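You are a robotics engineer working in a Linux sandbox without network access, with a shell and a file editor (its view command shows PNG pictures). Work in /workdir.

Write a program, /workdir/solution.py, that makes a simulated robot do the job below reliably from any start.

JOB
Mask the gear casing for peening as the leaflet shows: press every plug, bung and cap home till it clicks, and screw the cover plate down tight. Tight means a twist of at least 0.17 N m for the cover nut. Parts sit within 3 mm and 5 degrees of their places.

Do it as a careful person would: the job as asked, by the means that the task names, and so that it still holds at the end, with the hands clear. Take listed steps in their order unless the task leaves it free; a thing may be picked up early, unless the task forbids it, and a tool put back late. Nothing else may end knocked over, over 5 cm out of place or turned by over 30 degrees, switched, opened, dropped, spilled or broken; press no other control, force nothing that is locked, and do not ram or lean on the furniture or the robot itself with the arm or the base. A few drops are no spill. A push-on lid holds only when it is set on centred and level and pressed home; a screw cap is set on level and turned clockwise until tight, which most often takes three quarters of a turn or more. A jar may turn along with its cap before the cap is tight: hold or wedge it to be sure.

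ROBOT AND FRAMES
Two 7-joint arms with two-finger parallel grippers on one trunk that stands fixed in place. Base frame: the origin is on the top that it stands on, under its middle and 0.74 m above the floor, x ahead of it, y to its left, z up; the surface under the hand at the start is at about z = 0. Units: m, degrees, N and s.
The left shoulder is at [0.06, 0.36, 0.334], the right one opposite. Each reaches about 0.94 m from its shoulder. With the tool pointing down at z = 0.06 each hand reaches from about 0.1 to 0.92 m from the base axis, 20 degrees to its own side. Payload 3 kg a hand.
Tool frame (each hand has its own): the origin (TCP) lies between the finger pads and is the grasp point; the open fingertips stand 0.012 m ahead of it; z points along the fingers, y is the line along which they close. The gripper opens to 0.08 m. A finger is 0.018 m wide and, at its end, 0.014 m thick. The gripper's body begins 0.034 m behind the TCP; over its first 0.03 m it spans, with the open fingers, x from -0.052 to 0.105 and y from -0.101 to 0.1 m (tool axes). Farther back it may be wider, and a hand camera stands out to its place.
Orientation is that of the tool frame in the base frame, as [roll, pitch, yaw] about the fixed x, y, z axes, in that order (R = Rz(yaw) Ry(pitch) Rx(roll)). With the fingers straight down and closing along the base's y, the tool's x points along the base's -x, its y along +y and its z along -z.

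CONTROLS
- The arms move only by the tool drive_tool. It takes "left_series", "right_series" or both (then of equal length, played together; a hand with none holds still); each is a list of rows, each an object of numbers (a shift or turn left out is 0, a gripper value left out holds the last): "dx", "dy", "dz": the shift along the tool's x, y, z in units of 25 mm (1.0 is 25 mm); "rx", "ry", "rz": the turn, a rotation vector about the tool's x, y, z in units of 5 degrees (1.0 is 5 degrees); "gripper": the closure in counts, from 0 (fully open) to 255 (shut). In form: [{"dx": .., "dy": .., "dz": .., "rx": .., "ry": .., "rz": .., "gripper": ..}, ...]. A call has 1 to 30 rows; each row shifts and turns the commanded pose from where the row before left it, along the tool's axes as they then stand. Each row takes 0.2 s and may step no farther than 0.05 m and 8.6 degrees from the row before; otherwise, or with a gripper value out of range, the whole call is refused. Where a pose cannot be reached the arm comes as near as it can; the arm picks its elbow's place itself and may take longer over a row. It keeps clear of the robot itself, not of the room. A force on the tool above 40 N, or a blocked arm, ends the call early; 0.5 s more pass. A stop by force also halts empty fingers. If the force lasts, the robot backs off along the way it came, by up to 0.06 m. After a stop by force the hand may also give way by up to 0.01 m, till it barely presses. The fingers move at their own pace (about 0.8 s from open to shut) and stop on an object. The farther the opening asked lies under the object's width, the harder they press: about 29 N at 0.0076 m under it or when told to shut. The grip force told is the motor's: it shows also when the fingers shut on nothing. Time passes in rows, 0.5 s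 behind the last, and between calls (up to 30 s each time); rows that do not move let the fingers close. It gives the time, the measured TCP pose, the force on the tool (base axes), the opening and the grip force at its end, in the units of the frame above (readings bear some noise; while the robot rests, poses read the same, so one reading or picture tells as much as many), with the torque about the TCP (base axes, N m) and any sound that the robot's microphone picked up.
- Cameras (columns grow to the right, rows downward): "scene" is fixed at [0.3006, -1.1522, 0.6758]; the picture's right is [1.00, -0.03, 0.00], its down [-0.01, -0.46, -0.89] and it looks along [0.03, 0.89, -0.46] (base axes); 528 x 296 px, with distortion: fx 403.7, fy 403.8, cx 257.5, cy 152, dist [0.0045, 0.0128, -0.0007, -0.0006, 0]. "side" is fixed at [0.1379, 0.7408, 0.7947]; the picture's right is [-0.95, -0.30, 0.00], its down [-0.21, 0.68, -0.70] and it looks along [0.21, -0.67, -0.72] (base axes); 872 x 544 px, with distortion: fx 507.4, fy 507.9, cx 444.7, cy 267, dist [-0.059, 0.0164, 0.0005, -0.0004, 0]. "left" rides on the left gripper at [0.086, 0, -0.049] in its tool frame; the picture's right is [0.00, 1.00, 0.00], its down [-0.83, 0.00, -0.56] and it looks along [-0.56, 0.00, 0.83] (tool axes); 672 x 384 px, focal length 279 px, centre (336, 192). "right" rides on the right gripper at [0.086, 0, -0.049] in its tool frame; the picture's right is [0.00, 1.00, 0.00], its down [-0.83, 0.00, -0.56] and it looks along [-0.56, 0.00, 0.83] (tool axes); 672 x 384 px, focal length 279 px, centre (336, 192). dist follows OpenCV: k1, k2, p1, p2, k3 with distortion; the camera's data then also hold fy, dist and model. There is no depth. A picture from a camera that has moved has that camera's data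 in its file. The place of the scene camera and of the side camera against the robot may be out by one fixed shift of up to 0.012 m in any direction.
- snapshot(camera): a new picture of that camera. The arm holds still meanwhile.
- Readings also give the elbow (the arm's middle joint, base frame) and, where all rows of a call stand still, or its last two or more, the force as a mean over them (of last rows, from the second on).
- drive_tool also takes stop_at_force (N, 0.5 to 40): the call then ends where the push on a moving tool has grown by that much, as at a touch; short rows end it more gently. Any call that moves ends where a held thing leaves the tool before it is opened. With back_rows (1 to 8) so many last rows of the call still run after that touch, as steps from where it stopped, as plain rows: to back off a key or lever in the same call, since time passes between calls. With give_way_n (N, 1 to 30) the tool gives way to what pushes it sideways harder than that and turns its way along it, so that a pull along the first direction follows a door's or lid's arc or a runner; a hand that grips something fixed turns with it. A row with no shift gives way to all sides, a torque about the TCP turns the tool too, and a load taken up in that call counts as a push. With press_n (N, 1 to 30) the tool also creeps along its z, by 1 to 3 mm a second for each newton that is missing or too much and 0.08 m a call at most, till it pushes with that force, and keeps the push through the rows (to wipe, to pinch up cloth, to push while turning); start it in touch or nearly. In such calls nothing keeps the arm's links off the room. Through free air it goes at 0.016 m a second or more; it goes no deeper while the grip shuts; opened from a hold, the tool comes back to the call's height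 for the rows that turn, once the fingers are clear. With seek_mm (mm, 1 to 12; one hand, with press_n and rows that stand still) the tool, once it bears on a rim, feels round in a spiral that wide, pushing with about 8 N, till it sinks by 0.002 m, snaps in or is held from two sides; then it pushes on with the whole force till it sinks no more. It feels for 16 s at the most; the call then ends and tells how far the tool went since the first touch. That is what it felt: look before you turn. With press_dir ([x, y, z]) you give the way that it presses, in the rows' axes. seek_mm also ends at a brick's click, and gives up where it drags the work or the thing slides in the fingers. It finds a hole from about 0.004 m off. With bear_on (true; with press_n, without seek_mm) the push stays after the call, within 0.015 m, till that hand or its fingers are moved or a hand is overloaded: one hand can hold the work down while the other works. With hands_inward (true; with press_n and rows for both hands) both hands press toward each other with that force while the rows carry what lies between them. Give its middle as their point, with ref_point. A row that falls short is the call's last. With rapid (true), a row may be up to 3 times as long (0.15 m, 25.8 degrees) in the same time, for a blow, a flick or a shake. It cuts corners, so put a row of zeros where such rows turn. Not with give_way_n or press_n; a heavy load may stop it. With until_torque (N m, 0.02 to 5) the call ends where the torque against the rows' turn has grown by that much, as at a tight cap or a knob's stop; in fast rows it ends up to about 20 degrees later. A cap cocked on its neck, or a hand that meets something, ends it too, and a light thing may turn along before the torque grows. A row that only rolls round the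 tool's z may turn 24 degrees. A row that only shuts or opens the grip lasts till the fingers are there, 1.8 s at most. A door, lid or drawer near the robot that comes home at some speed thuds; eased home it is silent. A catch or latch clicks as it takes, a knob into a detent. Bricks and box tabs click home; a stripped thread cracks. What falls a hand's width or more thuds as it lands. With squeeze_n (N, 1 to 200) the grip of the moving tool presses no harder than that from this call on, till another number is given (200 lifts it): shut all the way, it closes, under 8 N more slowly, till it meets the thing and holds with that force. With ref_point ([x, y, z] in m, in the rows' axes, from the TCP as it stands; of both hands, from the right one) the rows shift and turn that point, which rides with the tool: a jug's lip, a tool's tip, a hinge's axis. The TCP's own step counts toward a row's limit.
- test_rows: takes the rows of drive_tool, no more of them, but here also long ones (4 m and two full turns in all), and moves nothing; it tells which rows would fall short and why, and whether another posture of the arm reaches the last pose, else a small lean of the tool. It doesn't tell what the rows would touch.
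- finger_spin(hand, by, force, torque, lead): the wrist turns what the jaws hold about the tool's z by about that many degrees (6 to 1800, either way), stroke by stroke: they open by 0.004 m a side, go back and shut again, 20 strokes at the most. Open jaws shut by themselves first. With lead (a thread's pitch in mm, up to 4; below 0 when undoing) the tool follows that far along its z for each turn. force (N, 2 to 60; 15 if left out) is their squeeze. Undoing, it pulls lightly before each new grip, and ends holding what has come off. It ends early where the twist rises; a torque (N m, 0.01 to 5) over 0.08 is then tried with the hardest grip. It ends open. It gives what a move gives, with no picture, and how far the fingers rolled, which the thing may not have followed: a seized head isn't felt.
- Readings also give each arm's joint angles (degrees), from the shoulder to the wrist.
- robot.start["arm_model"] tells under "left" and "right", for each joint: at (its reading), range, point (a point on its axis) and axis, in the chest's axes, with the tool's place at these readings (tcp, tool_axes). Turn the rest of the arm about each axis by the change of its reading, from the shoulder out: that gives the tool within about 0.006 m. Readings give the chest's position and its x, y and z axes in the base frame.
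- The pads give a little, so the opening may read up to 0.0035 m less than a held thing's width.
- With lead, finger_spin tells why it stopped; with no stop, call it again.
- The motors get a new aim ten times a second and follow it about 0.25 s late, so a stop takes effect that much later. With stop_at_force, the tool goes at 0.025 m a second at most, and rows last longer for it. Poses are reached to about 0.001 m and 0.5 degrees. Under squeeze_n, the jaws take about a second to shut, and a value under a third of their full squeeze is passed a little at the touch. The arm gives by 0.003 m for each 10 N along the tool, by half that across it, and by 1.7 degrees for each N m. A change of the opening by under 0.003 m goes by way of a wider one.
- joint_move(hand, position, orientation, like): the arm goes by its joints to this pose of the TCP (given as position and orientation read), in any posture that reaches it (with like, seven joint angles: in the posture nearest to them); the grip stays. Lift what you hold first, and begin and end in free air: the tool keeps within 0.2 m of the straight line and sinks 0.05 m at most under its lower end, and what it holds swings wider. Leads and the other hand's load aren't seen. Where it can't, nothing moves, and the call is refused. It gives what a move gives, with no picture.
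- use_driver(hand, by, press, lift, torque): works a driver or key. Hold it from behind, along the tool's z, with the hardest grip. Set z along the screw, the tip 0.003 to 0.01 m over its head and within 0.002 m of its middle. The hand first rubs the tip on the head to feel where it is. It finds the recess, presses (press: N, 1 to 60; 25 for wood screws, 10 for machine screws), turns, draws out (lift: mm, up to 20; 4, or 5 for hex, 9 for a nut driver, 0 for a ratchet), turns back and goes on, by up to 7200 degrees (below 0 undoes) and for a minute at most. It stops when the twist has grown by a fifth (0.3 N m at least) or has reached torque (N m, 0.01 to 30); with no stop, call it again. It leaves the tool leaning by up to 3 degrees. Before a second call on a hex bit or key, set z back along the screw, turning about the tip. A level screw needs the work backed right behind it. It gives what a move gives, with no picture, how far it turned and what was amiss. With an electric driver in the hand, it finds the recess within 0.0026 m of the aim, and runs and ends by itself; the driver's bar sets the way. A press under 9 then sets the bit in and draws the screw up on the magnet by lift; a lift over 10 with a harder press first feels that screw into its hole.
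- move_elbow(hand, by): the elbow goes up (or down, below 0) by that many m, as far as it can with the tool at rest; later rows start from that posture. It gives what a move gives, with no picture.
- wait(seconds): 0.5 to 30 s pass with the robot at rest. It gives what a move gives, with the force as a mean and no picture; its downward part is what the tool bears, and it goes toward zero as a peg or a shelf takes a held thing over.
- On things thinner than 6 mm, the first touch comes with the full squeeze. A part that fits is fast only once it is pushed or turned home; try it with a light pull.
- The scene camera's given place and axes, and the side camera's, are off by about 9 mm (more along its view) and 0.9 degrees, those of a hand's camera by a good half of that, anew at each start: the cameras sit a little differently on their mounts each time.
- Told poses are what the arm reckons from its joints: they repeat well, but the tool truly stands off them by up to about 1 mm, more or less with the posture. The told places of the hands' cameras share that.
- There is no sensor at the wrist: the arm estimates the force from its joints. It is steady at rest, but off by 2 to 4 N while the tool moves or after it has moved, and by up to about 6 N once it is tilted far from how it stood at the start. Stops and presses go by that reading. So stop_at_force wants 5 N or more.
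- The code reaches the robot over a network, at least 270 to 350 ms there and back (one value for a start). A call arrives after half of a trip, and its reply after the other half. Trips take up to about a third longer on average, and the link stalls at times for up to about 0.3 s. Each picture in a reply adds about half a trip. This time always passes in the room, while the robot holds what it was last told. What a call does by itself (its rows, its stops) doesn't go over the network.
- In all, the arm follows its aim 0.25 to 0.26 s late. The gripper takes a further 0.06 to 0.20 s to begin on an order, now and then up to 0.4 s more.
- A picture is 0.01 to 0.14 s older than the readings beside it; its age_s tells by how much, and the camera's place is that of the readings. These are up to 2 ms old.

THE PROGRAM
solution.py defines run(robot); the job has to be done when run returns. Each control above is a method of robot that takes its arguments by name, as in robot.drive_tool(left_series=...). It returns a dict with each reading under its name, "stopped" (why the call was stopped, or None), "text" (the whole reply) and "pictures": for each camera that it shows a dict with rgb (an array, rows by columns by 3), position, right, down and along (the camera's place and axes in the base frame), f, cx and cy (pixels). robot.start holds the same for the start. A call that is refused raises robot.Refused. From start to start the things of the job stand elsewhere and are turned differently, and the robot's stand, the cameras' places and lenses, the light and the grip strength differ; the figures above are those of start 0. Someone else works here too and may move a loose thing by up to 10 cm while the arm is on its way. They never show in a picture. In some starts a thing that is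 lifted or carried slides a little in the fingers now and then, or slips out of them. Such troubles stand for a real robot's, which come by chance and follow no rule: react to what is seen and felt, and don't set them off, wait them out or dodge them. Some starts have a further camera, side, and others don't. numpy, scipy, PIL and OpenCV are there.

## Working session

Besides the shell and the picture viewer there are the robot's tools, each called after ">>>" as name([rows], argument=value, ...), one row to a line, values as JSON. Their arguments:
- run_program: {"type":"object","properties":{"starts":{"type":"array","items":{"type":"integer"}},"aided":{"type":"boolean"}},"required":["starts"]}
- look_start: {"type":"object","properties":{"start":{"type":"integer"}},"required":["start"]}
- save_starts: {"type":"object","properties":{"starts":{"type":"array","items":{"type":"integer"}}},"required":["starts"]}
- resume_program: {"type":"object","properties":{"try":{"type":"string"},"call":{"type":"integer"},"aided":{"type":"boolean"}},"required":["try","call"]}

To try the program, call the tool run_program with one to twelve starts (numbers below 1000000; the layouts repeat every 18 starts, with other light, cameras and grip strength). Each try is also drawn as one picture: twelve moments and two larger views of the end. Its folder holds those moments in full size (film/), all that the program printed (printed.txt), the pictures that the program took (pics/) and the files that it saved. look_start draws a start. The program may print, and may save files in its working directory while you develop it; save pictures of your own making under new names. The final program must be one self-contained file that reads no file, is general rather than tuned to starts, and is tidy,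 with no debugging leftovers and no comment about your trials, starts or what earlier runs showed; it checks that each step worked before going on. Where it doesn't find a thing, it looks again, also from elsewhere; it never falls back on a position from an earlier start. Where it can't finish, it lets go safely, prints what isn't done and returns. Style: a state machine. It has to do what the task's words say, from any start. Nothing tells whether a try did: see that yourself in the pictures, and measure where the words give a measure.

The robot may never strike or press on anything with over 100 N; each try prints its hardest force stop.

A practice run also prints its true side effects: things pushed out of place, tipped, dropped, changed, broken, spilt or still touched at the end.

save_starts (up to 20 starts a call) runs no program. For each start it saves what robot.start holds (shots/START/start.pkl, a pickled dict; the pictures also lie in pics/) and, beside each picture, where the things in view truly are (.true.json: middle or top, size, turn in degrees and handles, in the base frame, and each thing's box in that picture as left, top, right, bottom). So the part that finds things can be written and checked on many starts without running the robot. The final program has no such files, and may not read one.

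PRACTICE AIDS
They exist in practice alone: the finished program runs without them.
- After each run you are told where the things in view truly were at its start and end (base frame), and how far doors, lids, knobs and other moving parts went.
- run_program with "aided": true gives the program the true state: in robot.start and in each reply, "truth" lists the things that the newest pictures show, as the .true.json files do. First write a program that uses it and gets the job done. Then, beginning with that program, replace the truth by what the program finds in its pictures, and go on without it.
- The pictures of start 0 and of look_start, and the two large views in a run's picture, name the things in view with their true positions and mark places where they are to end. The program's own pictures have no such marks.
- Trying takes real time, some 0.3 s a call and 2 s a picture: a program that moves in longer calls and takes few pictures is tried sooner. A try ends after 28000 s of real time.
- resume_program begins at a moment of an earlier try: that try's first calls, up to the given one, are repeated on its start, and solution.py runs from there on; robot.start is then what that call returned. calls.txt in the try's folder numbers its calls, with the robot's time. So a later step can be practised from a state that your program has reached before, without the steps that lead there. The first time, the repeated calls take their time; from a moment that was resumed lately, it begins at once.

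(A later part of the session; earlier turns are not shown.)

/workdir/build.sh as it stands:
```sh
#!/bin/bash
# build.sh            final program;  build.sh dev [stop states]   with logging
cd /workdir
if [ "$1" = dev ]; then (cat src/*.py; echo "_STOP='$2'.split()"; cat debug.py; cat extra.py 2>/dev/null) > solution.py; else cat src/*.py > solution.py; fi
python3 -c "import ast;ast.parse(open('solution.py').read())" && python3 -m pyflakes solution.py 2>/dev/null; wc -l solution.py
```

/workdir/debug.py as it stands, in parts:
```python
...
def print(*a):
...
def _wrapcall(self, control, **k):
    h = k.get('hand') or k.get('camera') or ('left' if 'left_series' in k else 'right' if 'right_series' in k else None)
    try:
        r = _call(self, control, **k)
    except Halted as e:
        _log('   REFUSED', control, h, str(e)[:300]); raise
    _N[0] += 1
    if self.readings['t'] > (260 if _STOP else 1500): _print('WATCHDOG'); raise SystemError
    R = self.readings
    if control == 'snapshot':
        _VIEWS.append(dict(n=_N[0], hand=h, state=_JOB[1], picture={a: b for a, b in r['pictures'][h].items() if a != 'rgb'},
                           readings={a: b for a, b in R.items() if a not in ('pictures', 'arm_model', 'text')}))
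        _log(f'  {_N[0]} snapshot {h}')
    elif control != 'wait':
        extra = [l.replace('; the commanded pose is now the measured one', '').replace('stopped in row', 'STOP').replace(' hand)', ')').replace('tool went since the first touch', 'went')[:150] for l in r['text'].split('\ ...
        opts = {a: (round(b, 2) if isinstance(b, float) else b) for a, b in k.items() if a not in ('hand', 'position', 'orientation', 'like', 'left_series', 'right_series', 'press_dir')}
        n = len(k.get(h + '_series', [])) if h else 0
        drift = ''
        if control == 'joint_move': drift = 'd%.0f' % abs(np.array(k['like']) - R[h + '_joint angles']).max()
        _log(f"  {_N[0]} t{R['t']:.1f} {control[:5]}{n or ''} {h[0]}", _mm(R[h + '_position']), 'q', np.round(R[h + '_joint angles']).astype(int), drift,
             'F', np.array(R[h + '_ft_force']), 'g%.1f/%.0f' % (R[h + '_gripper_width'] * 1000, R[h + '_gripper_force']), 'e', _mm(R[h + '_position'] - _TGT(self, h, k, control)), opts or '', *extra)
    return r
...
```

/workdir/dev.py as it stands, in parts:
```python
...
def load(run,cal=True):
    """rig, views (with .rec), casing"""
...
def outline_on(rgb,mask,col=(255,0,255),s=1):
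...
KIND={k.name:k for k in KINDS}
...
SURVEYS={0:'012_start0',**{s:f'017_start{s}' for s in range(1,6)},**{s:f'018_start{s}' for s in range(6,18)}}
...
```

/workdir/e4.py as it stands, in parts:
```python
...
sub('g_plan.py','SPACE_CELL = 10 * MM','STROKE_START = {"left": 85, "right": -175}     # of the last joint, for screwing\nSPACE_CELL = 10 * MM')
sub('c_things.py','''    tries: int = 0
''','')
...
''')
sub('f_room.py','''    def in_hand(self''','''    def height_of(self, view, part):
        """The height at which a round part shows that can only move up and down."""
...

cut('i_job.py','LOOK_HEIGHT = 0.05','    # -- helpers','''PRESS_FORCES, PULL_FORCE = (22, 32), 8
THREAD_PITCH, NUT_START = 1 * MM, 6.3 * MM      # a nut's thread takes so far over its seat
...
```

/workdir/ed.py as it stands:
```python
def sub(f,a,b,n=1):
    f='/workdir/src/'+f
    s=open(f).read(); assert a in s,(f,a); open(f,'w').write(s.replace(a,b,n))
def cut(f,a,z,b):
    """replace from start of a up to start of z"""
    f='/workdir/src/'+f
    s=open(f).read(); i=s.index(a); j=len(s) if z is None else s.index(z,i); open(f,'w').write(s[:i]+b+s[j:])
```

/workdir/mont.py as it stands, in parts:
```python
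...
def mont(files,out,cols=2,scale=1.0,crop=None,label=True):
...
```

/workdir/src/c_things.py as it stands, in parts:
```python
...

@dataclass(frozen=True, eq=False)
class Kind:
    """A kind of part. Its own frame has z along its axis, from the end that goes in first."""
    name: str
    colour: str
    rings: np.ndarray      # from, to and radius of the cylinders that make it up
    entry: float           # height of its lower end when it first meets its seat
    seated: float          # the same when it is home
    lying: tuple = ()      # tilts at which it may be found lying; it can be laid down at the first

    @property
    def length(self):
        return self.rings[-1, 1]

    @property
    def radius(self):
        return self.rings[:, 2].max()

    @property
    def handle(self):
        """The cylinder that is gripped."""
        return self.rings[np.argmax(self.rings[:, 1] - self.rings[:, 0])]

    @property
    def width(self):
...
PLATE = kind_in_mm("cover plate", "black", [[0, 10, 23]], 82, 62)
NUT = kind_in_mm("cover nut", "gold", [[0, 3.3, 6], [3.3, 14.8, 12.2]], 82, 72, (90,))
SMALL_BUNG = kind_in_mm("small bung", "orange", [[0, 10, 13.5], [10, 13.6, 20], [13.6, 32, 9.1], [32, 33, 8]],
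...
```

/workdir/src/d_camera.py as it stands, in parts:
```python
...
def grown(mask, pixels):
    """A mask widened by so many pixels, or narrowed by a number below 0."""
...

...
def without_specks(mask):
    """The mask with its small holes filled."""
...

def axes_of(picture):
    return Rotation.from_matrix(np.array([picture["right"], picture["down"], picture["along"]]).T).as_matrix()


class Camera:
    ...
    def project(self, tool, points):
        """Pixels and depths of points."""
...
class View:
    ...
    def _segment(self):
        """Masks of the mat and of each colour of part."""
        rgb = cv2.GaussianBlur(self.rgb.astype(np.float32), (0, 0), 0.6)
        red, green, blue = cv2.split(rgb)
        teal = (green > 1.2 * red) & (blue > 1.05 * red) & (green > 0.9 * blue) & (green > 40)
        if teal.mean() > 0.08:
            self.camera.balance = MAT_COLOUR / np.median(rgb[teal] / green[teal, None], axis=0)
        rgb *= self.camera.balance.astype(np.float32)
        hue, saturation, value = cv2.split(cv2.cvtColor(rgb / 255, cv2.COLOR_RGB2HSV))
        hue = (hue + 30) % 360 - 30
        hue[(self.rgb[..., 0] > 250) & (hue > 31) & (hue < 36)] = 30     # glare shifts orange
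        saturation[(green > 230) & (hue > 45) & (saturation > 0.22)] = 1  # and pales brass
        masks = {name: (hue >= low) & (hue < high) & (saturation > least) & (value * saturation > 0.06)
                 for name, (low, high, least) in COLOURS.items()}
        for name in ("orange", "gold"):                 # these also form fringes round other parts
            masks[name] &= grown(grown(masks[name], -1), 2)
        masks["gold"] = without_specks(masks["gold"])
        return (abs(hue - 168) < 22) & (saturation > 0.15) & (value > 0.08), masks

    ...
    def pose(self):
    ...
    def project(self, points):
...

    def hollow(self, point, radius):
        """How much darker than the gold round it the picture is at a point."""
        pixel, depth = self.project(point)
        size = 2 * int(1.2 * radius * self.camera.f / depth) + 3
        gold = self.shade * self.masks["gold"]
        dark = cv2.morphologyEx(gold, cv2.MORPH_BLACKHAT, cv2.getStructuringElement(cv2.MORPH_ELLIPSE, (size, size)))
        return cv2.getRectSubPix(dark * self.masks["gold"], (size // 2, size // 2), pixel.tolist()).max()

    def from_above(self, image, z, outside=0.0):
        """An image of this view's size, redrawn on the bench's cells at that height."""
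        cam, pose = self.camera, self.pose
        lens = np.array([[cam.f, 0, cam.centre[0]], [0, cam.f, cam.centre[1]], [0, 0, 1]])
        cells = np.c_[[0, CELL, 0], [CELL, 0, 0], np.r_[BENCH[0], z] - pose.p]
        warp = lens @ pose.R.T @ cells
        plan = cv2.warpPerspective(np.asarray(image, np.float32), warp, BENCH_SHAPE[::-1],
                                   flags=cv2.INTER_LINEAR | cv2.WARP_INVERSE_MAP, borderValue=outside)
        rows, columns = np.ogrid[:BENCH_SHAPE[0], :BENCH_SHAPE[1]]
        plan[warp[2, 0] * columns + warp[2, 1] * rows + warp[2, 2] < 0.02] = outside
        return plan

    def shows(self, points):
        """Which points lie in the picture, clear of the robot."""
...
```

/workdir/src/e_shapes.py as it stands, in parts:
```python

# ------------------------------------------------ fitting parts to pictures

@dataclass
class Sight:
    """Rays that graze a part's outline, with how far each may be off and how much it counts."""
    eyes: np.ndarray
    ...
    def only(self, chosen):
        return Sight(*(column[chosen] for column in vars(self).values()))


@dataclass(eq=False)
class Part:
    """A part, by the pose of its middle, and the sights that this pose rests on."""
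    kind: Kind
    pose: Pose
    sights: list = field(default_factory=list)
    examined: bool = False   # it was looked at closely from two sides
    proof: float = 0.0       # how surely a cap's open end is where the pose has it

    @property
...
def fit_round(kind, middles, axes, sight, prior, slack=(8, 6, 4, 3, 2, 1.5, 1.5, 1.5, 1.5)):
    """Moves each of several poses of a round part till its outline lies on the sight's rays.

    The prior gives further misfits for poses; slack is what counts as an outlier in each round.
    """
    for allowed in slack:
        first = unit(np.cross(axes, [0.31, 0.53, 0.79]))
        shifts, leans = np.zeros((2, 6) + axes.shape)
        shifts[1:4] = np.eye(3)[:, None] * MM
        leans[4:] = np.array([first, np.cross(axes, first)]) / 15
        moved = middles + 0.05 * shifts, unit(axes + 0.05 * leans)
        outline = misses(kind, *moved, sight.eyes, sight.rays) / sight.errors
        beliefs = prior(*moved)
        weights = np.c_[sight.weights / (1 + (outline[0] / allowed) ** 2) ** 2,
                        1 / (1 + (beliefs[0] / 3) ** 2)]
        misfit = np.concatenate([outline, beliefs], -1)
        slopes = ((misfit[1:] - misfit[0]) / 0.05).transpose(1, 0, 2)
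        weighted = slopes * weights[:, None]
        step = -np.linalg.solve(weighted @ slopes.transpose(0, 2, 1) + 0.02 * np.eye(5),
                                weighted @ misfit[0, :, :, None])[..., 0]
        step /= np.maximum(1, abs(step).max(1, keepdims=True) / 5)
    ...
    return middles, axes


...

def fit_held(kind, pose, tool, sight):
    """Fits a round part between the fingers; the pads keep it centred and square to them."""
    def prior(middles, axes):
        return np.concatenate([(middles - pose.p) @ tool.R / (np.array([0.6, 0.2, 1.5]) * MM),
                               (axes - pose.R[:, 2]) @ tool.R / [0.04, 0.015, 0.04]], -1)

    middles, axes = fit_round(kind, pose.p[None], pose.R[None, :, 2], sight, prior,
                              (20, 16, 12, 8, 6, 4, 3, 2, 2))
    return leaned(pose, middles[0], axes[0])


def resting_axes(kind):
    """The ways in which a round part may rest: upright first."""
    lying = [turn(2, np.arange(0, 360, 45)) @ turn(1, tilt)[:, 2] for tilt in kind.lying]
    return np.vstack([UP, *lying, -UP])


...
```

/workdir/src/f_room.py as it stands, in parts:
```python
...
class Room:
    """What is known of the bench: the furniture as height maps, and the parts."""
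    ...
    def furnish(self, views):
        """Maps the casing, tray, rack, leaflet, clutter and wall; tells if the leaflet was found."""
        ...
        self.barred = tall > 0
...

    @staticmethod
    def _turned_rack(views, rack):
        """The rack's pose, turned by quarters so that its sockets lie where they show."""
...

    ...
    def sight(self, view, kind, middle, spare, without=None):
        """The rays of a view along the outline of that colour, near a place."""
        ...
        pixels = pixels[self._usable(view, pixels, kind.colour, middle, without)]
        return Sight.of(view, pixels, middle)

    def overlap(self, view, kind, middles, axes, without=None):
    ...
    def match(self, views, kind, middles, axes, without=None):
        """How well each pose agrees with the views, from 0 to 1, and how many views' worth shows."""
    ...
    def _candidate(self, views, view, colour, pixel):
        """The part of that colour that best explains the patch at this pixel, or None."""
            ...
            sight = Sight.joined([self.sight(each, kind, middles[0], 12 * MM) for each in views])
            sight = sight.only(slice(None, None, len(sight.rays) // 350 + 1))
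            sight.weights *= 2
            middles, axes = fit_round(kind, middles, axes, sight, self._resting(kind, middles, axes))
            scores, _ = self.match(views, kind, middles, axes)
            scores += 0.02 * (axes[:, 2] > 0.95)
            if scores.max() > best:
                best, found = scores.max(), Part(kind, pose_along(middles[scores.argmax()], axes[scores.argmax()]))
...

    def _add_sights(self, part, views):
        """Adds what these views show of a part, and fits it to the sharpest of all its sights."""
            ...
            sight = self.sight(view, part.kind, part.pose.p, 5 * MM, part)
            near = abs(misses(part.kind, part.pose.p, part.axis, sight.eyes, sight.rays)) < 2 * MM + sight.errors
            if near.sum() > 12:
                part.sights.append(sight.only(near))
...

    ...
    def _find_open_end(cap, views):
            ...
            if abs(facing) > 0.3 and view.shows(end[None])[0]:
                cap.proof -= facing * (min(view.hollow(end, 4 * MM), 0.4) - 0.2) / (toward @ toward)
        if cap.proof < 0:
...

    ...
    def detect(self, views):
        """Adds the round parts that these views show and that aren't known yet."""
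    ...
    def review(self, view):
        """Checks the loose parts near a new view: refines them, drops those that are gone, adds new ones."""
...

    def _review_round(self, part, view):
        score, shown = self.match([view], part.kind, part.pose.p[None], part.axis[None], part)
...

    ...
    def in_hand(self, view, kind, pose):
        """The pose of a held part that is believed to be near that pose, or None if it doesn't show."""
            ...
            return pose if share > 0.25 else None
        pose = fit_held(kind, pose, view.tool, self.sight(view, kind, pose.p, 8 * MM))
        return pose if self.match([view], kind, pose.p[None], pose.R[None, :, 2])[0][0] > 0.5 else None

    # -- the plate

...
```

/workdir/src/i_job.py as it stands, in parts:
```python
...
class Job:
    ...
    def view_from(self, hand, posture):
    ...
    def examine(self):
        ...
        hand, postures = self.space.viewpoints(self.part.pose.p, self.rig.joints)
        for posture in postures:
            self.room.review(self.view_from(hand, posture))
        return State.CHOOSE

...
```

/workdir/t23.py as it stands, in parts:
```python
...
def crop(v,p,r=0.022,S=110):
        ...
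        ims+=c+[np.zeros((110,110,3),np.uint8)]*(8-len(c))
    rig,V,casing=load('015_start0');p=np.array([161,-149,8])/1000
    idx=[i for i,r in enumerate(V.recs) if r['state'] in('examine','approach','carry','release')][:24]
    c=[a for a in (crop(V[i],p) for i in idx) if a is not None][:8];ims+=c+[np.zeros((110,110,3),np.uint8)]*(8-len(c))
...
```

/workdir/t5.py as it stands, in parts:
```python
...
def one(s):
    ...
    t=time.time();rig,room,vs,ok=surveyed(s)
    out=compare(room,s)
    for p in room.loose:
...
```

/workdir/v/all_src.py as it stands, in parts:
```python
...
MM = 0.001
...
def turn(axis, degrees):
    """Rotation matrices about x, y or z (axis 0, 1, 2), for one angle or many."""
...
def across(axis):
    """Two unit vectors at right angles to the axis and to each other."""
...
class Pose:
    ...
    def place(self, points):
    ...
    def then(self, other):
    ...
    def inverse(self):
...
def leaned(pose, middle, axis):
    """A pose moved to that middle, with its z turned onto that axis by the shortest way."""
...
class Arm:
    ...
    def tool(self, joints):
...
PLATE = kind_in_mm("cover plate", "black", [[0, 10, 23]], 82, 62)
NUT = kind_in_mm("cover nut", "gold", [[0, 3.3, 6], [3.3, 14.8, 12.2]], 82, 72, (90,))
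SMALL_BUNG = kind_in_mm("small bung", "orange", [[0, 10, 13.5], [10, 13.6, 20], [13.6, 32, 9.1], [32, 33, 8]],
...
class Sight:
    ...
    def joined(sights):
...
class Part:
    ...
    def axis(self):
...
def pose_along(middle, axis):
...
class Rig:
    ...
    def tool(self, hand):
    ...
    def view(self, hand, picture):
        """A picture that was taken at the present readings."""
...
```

View /workdir/v/m.png

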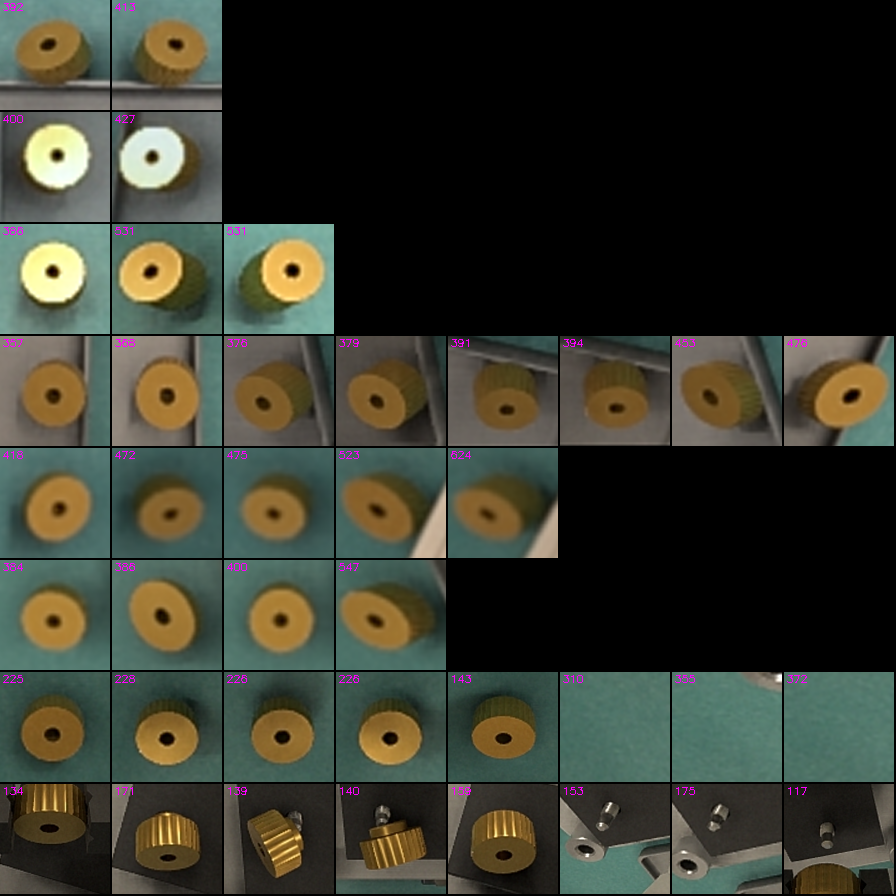

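```bash
cd /workdir && cp -r src v/src_ctx7 && cat > e5.py <<'E'
from ed import *
sub('d_camera.py','''def axes_of(picture):''','''def with_glare(mask, rgb):
    """The mask with those burnt-out patches that it borders for a good part."""
    count, labels, stats, _ = cv2.connectedComponentsWithStats(grown(rgb.min(2) > 190, 1).view(np.uint8))
    around = cv2.dilate(labels.astype(np.float32), np.ones((3, 3), np.uint8)).astype(int) * (labels == 0)
    share = np.bincount(around[mask], minlength=count) / np.maximum(np.bincount(around.ravel(), minlength=count), 1)
    return mask | ((share > 0.25) & (stats[:, cv2.CC_STAT_AREA] < 5000))[labels] & (labels > 0)


def axes_of(picture):''')
sub('d_camera.py','''masks["gold"] = without_specks(masks["gold"])''','''masks["gold"] = without_specks(with_glare(masks["gold"], self.rgb))''')
cut('d_camera.py','    def hollow(','    def from_above','''    def hollow(self, point, reach):
        """The darkest hole in the gold within reach of a point: how dark it is, and its pixel."""
        pixel, depth = self.project(point)
        scale = self.camera.f / max(depth, 0.02)
        size, half = 2 * int(4.8 * MM * scale) + 3, int(reach * scale) + 1
        window = (2 * (half + size) + 1,) * 2
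        gold, shade = (cv2.getRectSubPix(image.astype(np.float32), window, np.rint(pixel).tolist())
                       for image in (self.masks["gold"], self.shade))
        shade = cv2.GaussianBlur(shade, (0, 0), 0.5 * MM * scale) * gold
        dark = cv2.morphologyEx(shade, cv2.MORPH_BLACKHAT, cv2.getStructuringElement(cv2.MORPH_ELLIPSE, (size, size)))
        dark *= gold
        offsets = np.moveaxis(np.indices(window)[::-1], 0, -1) - half - size
        peak = np.unravel_index((dark * (np.linalg.norm(offsets, axis=2) <= half)).argmax(), window)
        _, labels = cv2.connectedComponents((dark >= dark[peak] / 2).view(np.uint8))
        return dark[peak], np.rint(pixel) + offsets[labels == labels[peak]].mean(0)

''')
sub('f_room.py','min(view.hollow(end, 4 * MM), 0.4)','min(view.hollow(end, 2.4 * MM)[0], 0.4)')
E
python3 e5.py; cat > t24.py <<'E'
from dev import *
from t23 import crop
ims=[]
def one(v,p):
    if not v.shows(p[None])[0]: return None
    d,px=v.hollow(p,9*MM)
    keep=v.rgb; a=outline_on(v.rgb,v.masks['gold'],(0,255,0)); v.rgb=a
    c=crop(v,p); v.rgb=keep
    if c is None: return None
    cc,dd=v.project(p); h=0.022*v.camera.f/dd
    q=(px-cc+h)*110/(2*h)
    cv2.drawMarker(c,tuple(np.rint(q).astype(int).tolist()),(255,255,0),0,7); cv2.putText(c,'%.2f'%d,(60,10),0,0.35,(0,255,255))
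    return c
for s,p in [(8,(225,-315,10)),(12,(235,-370,11)),(0,(161,-149,8)),(3,(401,-99,12)),(6,(576,-268,8)),(11,(465,-491,7))]:
    rig,V,casing=load(SURVEYS[s]);p=np.array(p)/1000
    vs=sorted(V[-14:]+V.first,key=lambda v:np.linalg.norm(v.pose.p-p))
    ims+=[a for a in (one(v,p) for v in vs) if a is not None][:5]
rig,V,casing=load('015_start0');p=np.array([161,-149,8])/1000
idx=[i for i,r in enumerate(V.recs) if r['state'] in('examine','approach','carry','release')][:24]
ims+=[a for a in (one(V[i],p) for i in idx) if a is not None][:5]
p=np.array([309.7,-31,83])/1000
ims+=[a for a in (one(V[i],p) for i in idx[8:]) if a is not None][:6]
for i,r in enumerate(V.recs):
    if r.get('held',[''])[0]=='cover nut': ims.append(one(V[i],V[i].tool.place(r['held'][1])))
mont([a for a in ims if a is not None],'v/m.png',9)
E
OMP_NUM_THREADS=1 python3 t24.py
```

```text
(no output)
```

View /workdir/v/m.png

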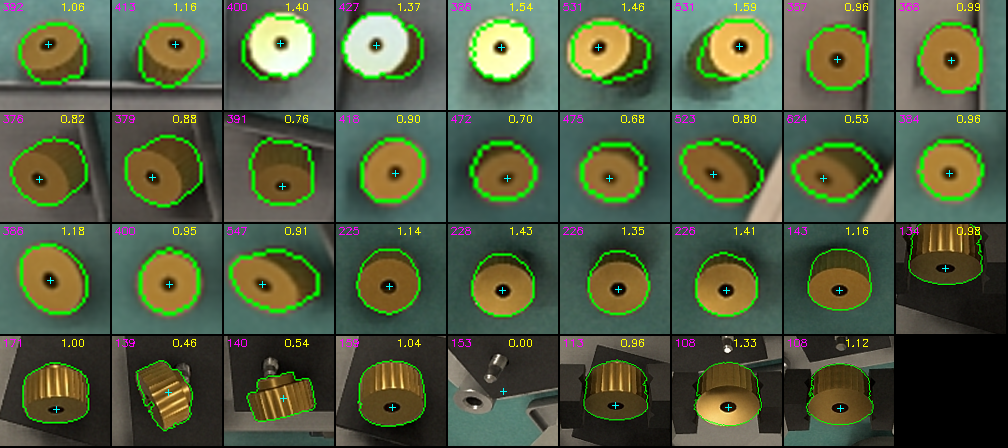

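```bash
cd /workdir && cat > e6.py <<'E'
from ed import *
cut('e_shapes.py','@dataclass\nclass Sight','    @staticmethod\n    def joined','''@dataclass
class Sight:
    """Rays that graze a part's outline, with how far each may be off and how much it counts.

    A ray into the bore of the part's end comes twice, with a normal for each way that it may be off.
    """
    eyes: np.ndarray
    rays: np.ndarray
    normals: np.ndarray
    errors: np.ndarray
    weights: np.ndarray

    @staticmethod
    def of(view, pixels, point, bore=None):
        """Each view's outline counts as eight rays, however many it has."""
        rays = view.rays(pixels[::len(pixels) // 160 + 1])
        normals, weights = np.zeros_like(rays), np.full(len(rays), 8 / max(len(rays), 30))
        if bore is not None:
            ray = view.rays(bore)
            rays, normals, weights = np.vstack([rays, ray, ray]), np.vstack([normals, *across(ray)]), np.r_[weights, 4, 4]
        error = 3.2 * MM * np.linalg.norm(point - view.pose.p)
        return Sight(np.tile(view.pose.p, (len(rays), 1)), rays, normals, np.full(len(rays), error), weights)

''')
sub('e_shapes.py','''        return Sight(*(column[chosen] for column in vars(self).values()))
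''','''        return Sight(*(column[chosen] for column in vars(self).values()))

    @property
    def bores(self):
        return self.normals.any(1)

    def misses(self, kind, middles, axes):
        """By how much each ray is off, for one pose of a round part or many."""
        ends = -np.sign(axes @ self.rays.T) * (axes @ self.normals.T) * kind.length / 2
        return np.where(self.bores, middles @ self.normals.T + ends - (self.eyes * self.normals).sum(1),
                        misses(kind, middles, axes, self.eyes, self.rays))
''')
sub('e_shapes.py','outline = misses(kind, *moved, sight.eyes, sight.rays) / sight.errors','outline = sight.misses(kind, *moved) / sight.errors')
cut('e_shapes.py','def fit_held','def resting_axes','''def fit_held(kind, pose, tool, sight):
    """Fits of a round part between the fingers, from that pose on and from poses swung about the pads' middle.

    The pads keep it centred and square to them.
    """
    swings = tool.R @ turn(1, HELD_SWINGS) @ tool.R.T
    starts, upward = swings @ (pose.p - tool.p) + tool.p, swings @ pose.R[:, 2]

    def prior(middles, axes):
        return np.concatenate([(middles - starts) @ tool.R / (np.array([0.6, 0.2, 1.5]) * MM),
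                               (axes - upward) @ tool.R / [0.04, 0.015, 0.04]], -1)

    return fit_round(kind, starts, upward, sight, prior, (20, 16, 12, 8, 6, 4, 3, 2, 2))


''')
sub('e_shapes.py','''# ------------------------------------------------ fitting parts to pictures
''','''# ------------------------------------------------ fitting parts to pictures

HELD_SWINGS = np.array([0, -15, 15, -30, 30, -50, 50])

''')
sub('f_room.py','''        return Sight.of(view, pixels, middle)
''','''        dark, bore = view.hollow(middle, 10 * MM) if kind is NUT and len(pixels) > 12 else (0, None)
        return Sight.of(view, pixels, middle, bore if dark > 0.62 else None)
''')
sub('f_room.py','''            sight = sight.only(slice(None, None, len(sight.rays) // 350 + 1))
            sight.weights *= 2
''','''            sight = sight.only(sight.bores | (np.arange(len(sight.rays)) % (len(sight.rays) // 350 + 1) == 0))
            sight.weights[~sight.bores] *= 2
''')
sub('f_room.py','''            scores += 0.02 * (axes[:, 2] > 0.95)
''','''            scores += 0.02 * (axes[:, 2] > 0.95) - sight.doubt(kind, middles, axes)
''')
sub('e_shapes.py','''                        misses(kind, middles, axes, self.eyes, self.rays))
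''','''                        misses(kind, middles, axes, self.eyes, self.rays))

    def doubt(self, kind, middles, axes):
        """What the rays into the bore take off each pose's score."""
        off = abs(self.misses(kind, middles, axes)[:, self.bores])
        return np.minimum(off / (3 * MM), 1).sum(1) / max(off.shape[1], 2) * 0.25
''')
sub('f_room.py','''            near = abs(misses(part.kind, part.pose.p, part.axis, sight.eyes, sight.rays)) < 2 * MM + sight.errors
''','''            near = sight.bores | (abs(sight.misses(part.kind, part.pose.p, part.axis)) < 2 * MM + sight.errors)
''')
cut('f_room.py','        pose = fit_held(','    # -- the plate','''        sight = self.sight(view, kind, pose.p, 8 * MM)
        middles, axes = fit_held(kind, pose, view.tool, sight)
        scores = (self.match([view], kind, middles, axes)[0] - sight.doubt(kind, middles, axes)
                  - 0.04 * (HELD_SWINGS != 0) - abs(HELD_SWINGS) / 1000)
        return leaned(pose, middles[scores.argmax()], axes[scores.argmax()]) if scores.max() > 0.5 else None

''')
sub('c_things.py','82, 72, (90,))','82, 72, (90, 26))')
E
python3 e6.py; sed -i 's/^    out=compare(room,s)/    out=compare(room,s)+["NUT %s t%.0f"%(np.round(p.pose.p*1000),p.tilt) for p in room.loose if p.kind is NUT and p.tilt>3]/' t5.py; time OMP_NUM_THREADS=1 python3 t5.py
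```

```text
0  n17 15s extra cover nut [ 455. -244.   11.] t1 n7
1  n17 16s extra cover nut [ 367. -399.   11.] t2 n5
2  n17 15s extra cover nut [564. -43.   7.] t1 n7
3  n17 15s extra cover nut [401. -99.  12.] t5 n7 | NUT [401. -99.  12.] t5
4  n17 14s extra cover nut [423.  45.   7.] t1 n5
5  n17 15s extra cover nut [503.  66.   7.] t1 n7
6  n17 13s extra cover nut [ 138. -245.    7.] t1 n5
7  n17 13s extra cover nut [ 622. -213.    8.] t0 n4
8  n17 10s extra cover nut [ 544. -207.    8.] t1 n6 | NUT [ 225. -315.   10.] t24
9  n17 10s extra cover nut [406. -21.   8.] t3 n7
10  n17 9s extra small plug [327. 483.  16.] t1 n4
11  n17 9s extra cover nut [ 465. -490.    7.] t2 n5
12  n17 9s extra cover nut [ 232. -372.   11.] t1 n2
13  n17 10s extra cover nut [ 282. -274.    9.] t25 n4 | NUT [ 282. -274.    9.] t25
14  n17 12s extra cover nut [507. -17.   7.] t0 n7
15  n17 10s extra cover nut [ 455. -204.   11.] t1 n7
16  n17 11s extra cover nut [ 381. -366.    7.] t2 n4
17  n17 11s extra cover nut [ 449. -382.   11.] t1 n6 | NUT [ 306. -215.    8.] t4
real	1m50.471s
user	3m35.869s
sys	0m0.775s
```

```bash
cd /workdir && git status 2>/dev/null | head -1; grep -c "bores" src/e_shapes.py src/f_room.py; cat > t25.py <<'E'
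from dev import *
from t23 import crop
ims=[]
for s,p in [(13,(282,-274,9)),(3,(401,-99,12))]:
    rig,V,casing=load(SURVEYS[s]);p=np.array(p)/1000
    vs=sorted(V[-14:]+V.first,key=lambda v:np.linalg.norm(v.pose.p-p))
    c=[a for a in (crop(v,p,0.03,150) for v in vs) if a is not None][:5]
    ims+=c+[np.zeros((150,150,3),np.uint8)]*(5-len(c))
mont(ims,'v/m.png',5)
E
OMP_NUM_THREADS=1 python3 t25.py
```

```text
src/e_shapes.py:3
src/f_room.py:3
```

View /workdir/v/m.png

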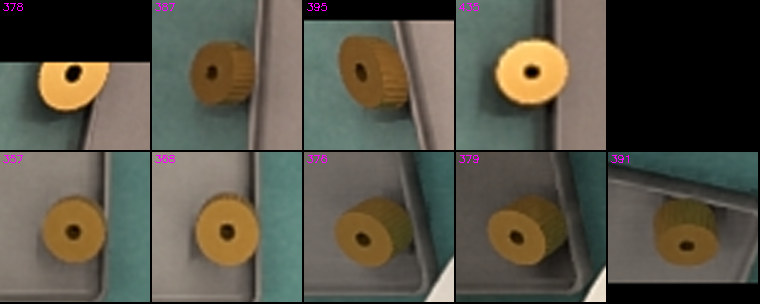

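```bash
cd /workdir && cat > e7.py <<'E'
from ed import *
sub('f_room.py','''    def _review_round(self, part, view):''','''    def examine(self, part, views):
        """Reviews close views of a part, and lets a fresh fit to them compete with its known pose."""
        def rating(guess):
            poses = guess.kind, guess.pose.p[None], guess.axis[None]
            sight = Sight.joined([self.sight(view, guess.kind, guess.pose.p, 5 * MM) for view in views])
            return (self.match(views, *poses)[0] - sight.doubt(*poses))[0] + 0.03 * (guess is part)

        for view in views:
            self.review(view)
        if views and part in self.loose and part.kind is not PLATE:
            self.loose.remove(part)
            rivals = [self._candidate(views, view, part.kind.colour, view.project(part.pose.p)[0]) for view in views]
            best = max([part] + [rival for rival in rivals
                                 if rival and np.linalg.norm(rival.pose.p - part.pose.p) < 0.01], key=rating)
            if best is not part:
                best.examined = True
                self._add_sights(best, views)
            self.loose.append(best)

    def _review_round(self, part, view):''')
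sub('i_job.py','''        for posture in postures:
            self.room.review(self.view_from(hand, posture))
''','''        self.room.examine(self.part, [self.view_from(hand, posture) for posture in postures])
''')
E
python3 e7.py; cat > t26.py <<'E'
from dev import *
rig,V,casing=load('015_start0')
R=V.recs
sv=[i for i,r in enumerate(R) if r['state']=='survey']
vs=[V[i] for i in sv]; vs.sort(key=lambda v:v.tool.p[2]>0.25); vs=vs[:6]+V.first+vs[6:]
room=Room();room.casing=casing;room.furnish(vs)
se=[i for i,r in enumerate(R) if r['state']=='search']
print(se)
def show(): print([(np.round(p.pose.p*1000).tolist(),round(p.tilt),len(p.sights)) for p in room.loose if p.kind is NUT])
room.detect([V[i] for i in se[10:20]]); show()
ex=[i for i,r in enumerate(R) if r['state']=='examine']; print(ex)
nut=min((p for p in room.loose if p.kind is NUT),key=lambda p:p.pose.p[0])
nut.pose=pose_along([.163,-.1453,.0119],turn(2,40)@turn(1,79)[:,2]); nut.sights=[]
room.examine(nut,[V[i] for i in ex[:2]]); show()
for i,r in enumerate(R):
    if 'held' in r:
        k,p,Rr=r['held']; v=V[i]; h=Pose(p,Rr)
        if k=='cover plate': continue
        room.loose=[]
        out=[]
        for sw,dx in ((0,0),(25,0),(-40,0),(0,4)):
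            g=Pose(np.array([dx*MM,0,0]),turn(1,sw)).then(h)
            s=room.in_hand(v,KIND[k],v.tool.then(g))
            if s is None: out.append(None); continue
            s=v.tool.inverse().then(s); out.append((np.round(s.p*1000,1).tolist(),round(np.degrees(np.arctan2(s.R[0,2],-s.R[2,2])),1)))
        print(k,np.round(p*1000,1),round(np.degrees(np.arctan2(Rr[0,2],-Rr[2,2])),1),out)
room.loose=[];room.detect([V[i] for i in se[20:30]]); show()
nut=min((p for p in room.loose if p.kind is NUT),key=lambda p:p.pose.p[0])
room.examine(nut,[V[i] for i in ex[4:6]]); show()
E
OMP_NUM_THREADS=1 python3 t26.py
```

```text
[16, 17, 18, 19, 20, 21, 22, 23, 24, 25, 28, 29, 30, 31, 32, 33, 34, 35, 36, 37, 48, 49, 50, 51, 52, 53, 54, 55, 56, 57]
[([455.0, -245.0, 11.0], 0, 5), ([160.0, -150.0, 7.0], 0, 3)]
[41, 42, 43, 44, 58, 59, 76, 77, 81, 82]
[([455.0, -245.0, 11.0], 0, 5), ([161.0, -150.0, 7.0], 2, 2)]
cover nut [-5. -0.  8.] 56.5 [([-6.6, 0.0, 10.7], np.float64(-4.6)), ([-1.7, 0.1, 7.7], np.float64(-8.3)), ([-7.5, 0.0, 11.3], np.float64(-3.9)), ([-3.2, 0.0, 8.6], np.float64(-7.3))]
cover nut [0.2 0.1 7.6] 0.0 [([-0.2, 0.2, 8.0], np.float64(1.5)), ([2.9, 0.2, 6.0], np.float64(-2.3)), ([-4.3, 0.1, 10.6], np.float64(7.2)), ([2.0, 0.2, 6.7], np.float64(0.2))]
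cover nut [-0.3  0.1  6.5] -1.8 [([-0.6, 0.2, 6.9], np.float64(-1.1)), ([2.0, 0.2, 5.2], np.float64(-4.7)), ([-4.1, 0.2, 9.0], np.float64(3.2)), ([2.1, 0.2, 5.3], np.float64(-2.7))]
small bung [ 0.1  0.2 11.2] -1.2 [([0.1, 0.3, 11.2], np.float64(-1.9)), ([4.4, 0.2, 7.8], np.float64(-26.0)), ([3.5, 0.2, 8.3], np.float64(39.3)), ([1.2, 0.3, 10.3], np.float64(-1.6))]
large bung [-0.1 -0.1 11.5] 0.5 [([-0.1, -0.2, 11.5], np.float64(0.7)), ([1.4, -0.1, 10.5], np.float64(-9.0)), ([-6.8, -0.1, 18.2], np.float64(39.0)), ([0.9, -0.1, 10.6], np.float64(0.3))]
wide plug [-7.9  0.  11.4] 61.1 [([-8.1, 0.0, 11.2], np.float64(60.9)), ([-6.9, 0.0, 9.4], np.float64(51.4)), ([-7.0, 0.0, 9.4], np.float64(51.4)), ([-6.7, 0.0, 10.1], np.float64(60.5))]
wide plug [ 5.7  0.1 12.6] -30.2 [([5.4, 0.2, 12.4], np.float64(-30.6)), ([4.5, 0.2, 13.3], np.float64(-26.4)), ([-3.2, 0.0, 20.2], np.float64(-12.7)), ([9.5, 0.1, 11.4], np.float64(-31.3))]
stud cap [-1.2 -0.1  5.8] 13.5 [([-1.2, -0.2, 5.8], np.float64(13.4)), ([-1.0, -0.1, 5.2], np.float64(-12.6)), ([26.4, 0.0, -9.6], np.float64(53.6)), ([2.1, -0.1, 3.9], np.float64(17.5))]
small plug [-8.4 -0.1 11.8] 35.1 [([-8.3, -0.1, 11.8], np.float64(35.1)), ([-3.0, -0.1, 8.4], np.float64(39.2)), ([-13.6, -0.1, 11.0], np.float64(85.8)), ([-4.7, -0.1, 9.5], np.float64(37.9))]
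small plug [ 0.1 -0.1 11.4] 0.2 [([0.0, -0.2, 11.4], np.float64(0.3)), ([-0.5, -0.2, 11.7], np.float64(1.4)), ([-1.5, -0.2, 12.3], np.float64(-1.0)), ([3.0, -0.2, 9.6], np.float64(3.5))]
small plug [ 4.8 -0.1 12.9] -20.7 [([4.8, -0.1, 12.8], np.float64(-20.5)), ([3.9, -0.1, 13.9], np.float64(-17.3)), ([-0.4, -0.2, 17.9], np.float64(-17.2)), ([8.3, 0.0, 9.7], np.float64(-19.7))]
small plug [ 0.3  0.1 11.2] 0.8 [([0.2, 0.2, 11.4], np.float64(0.9)), ([1.4, 0.2, 10.5], np.float64(0.8)), ([-6.1, 0.2, 15.4], np.float64(-8.4)), ([3.5, 0.2, 9.2], np.float64(4.1))]
small plug [-7.7  0.1 11.5] 35.1 [([-7.7, 0.1, 11.5], np.float64(35.2)), ([-2.6, 0.1, 7.9], np.float64(38.8)), ([-12.9, 0.1, 11.4], np.float64(79.7)), ([-4.1, 0.1, 8.9], np.float64(37.7))]
small plug [-6.8  0.1 13.2] 27.5 [([-6.8, 0.1, 13.2], np.float64(27.3)), ([-1.2, 0.1, 9.0], np.float64(32.4)), ([-13.3, 0.1, 12.8], np.float64(88.3)), ([-3.3, 0.1, 10.6], np.float64(30.3))]
[([309.0, -31.0, 83.0], 70, 6), ([455.0, -244.0, 11.0], 1, 5)]
[([455.0, -244.0, 11.0], 1, 5), ([309.0, -31.0, 84.0], 66, 7)]
```

```bash
cd /workdir && sed -i 's/else 1500/else 2400/' debug.py && ./build.sh dev
```

```text
2327 solution.py
```

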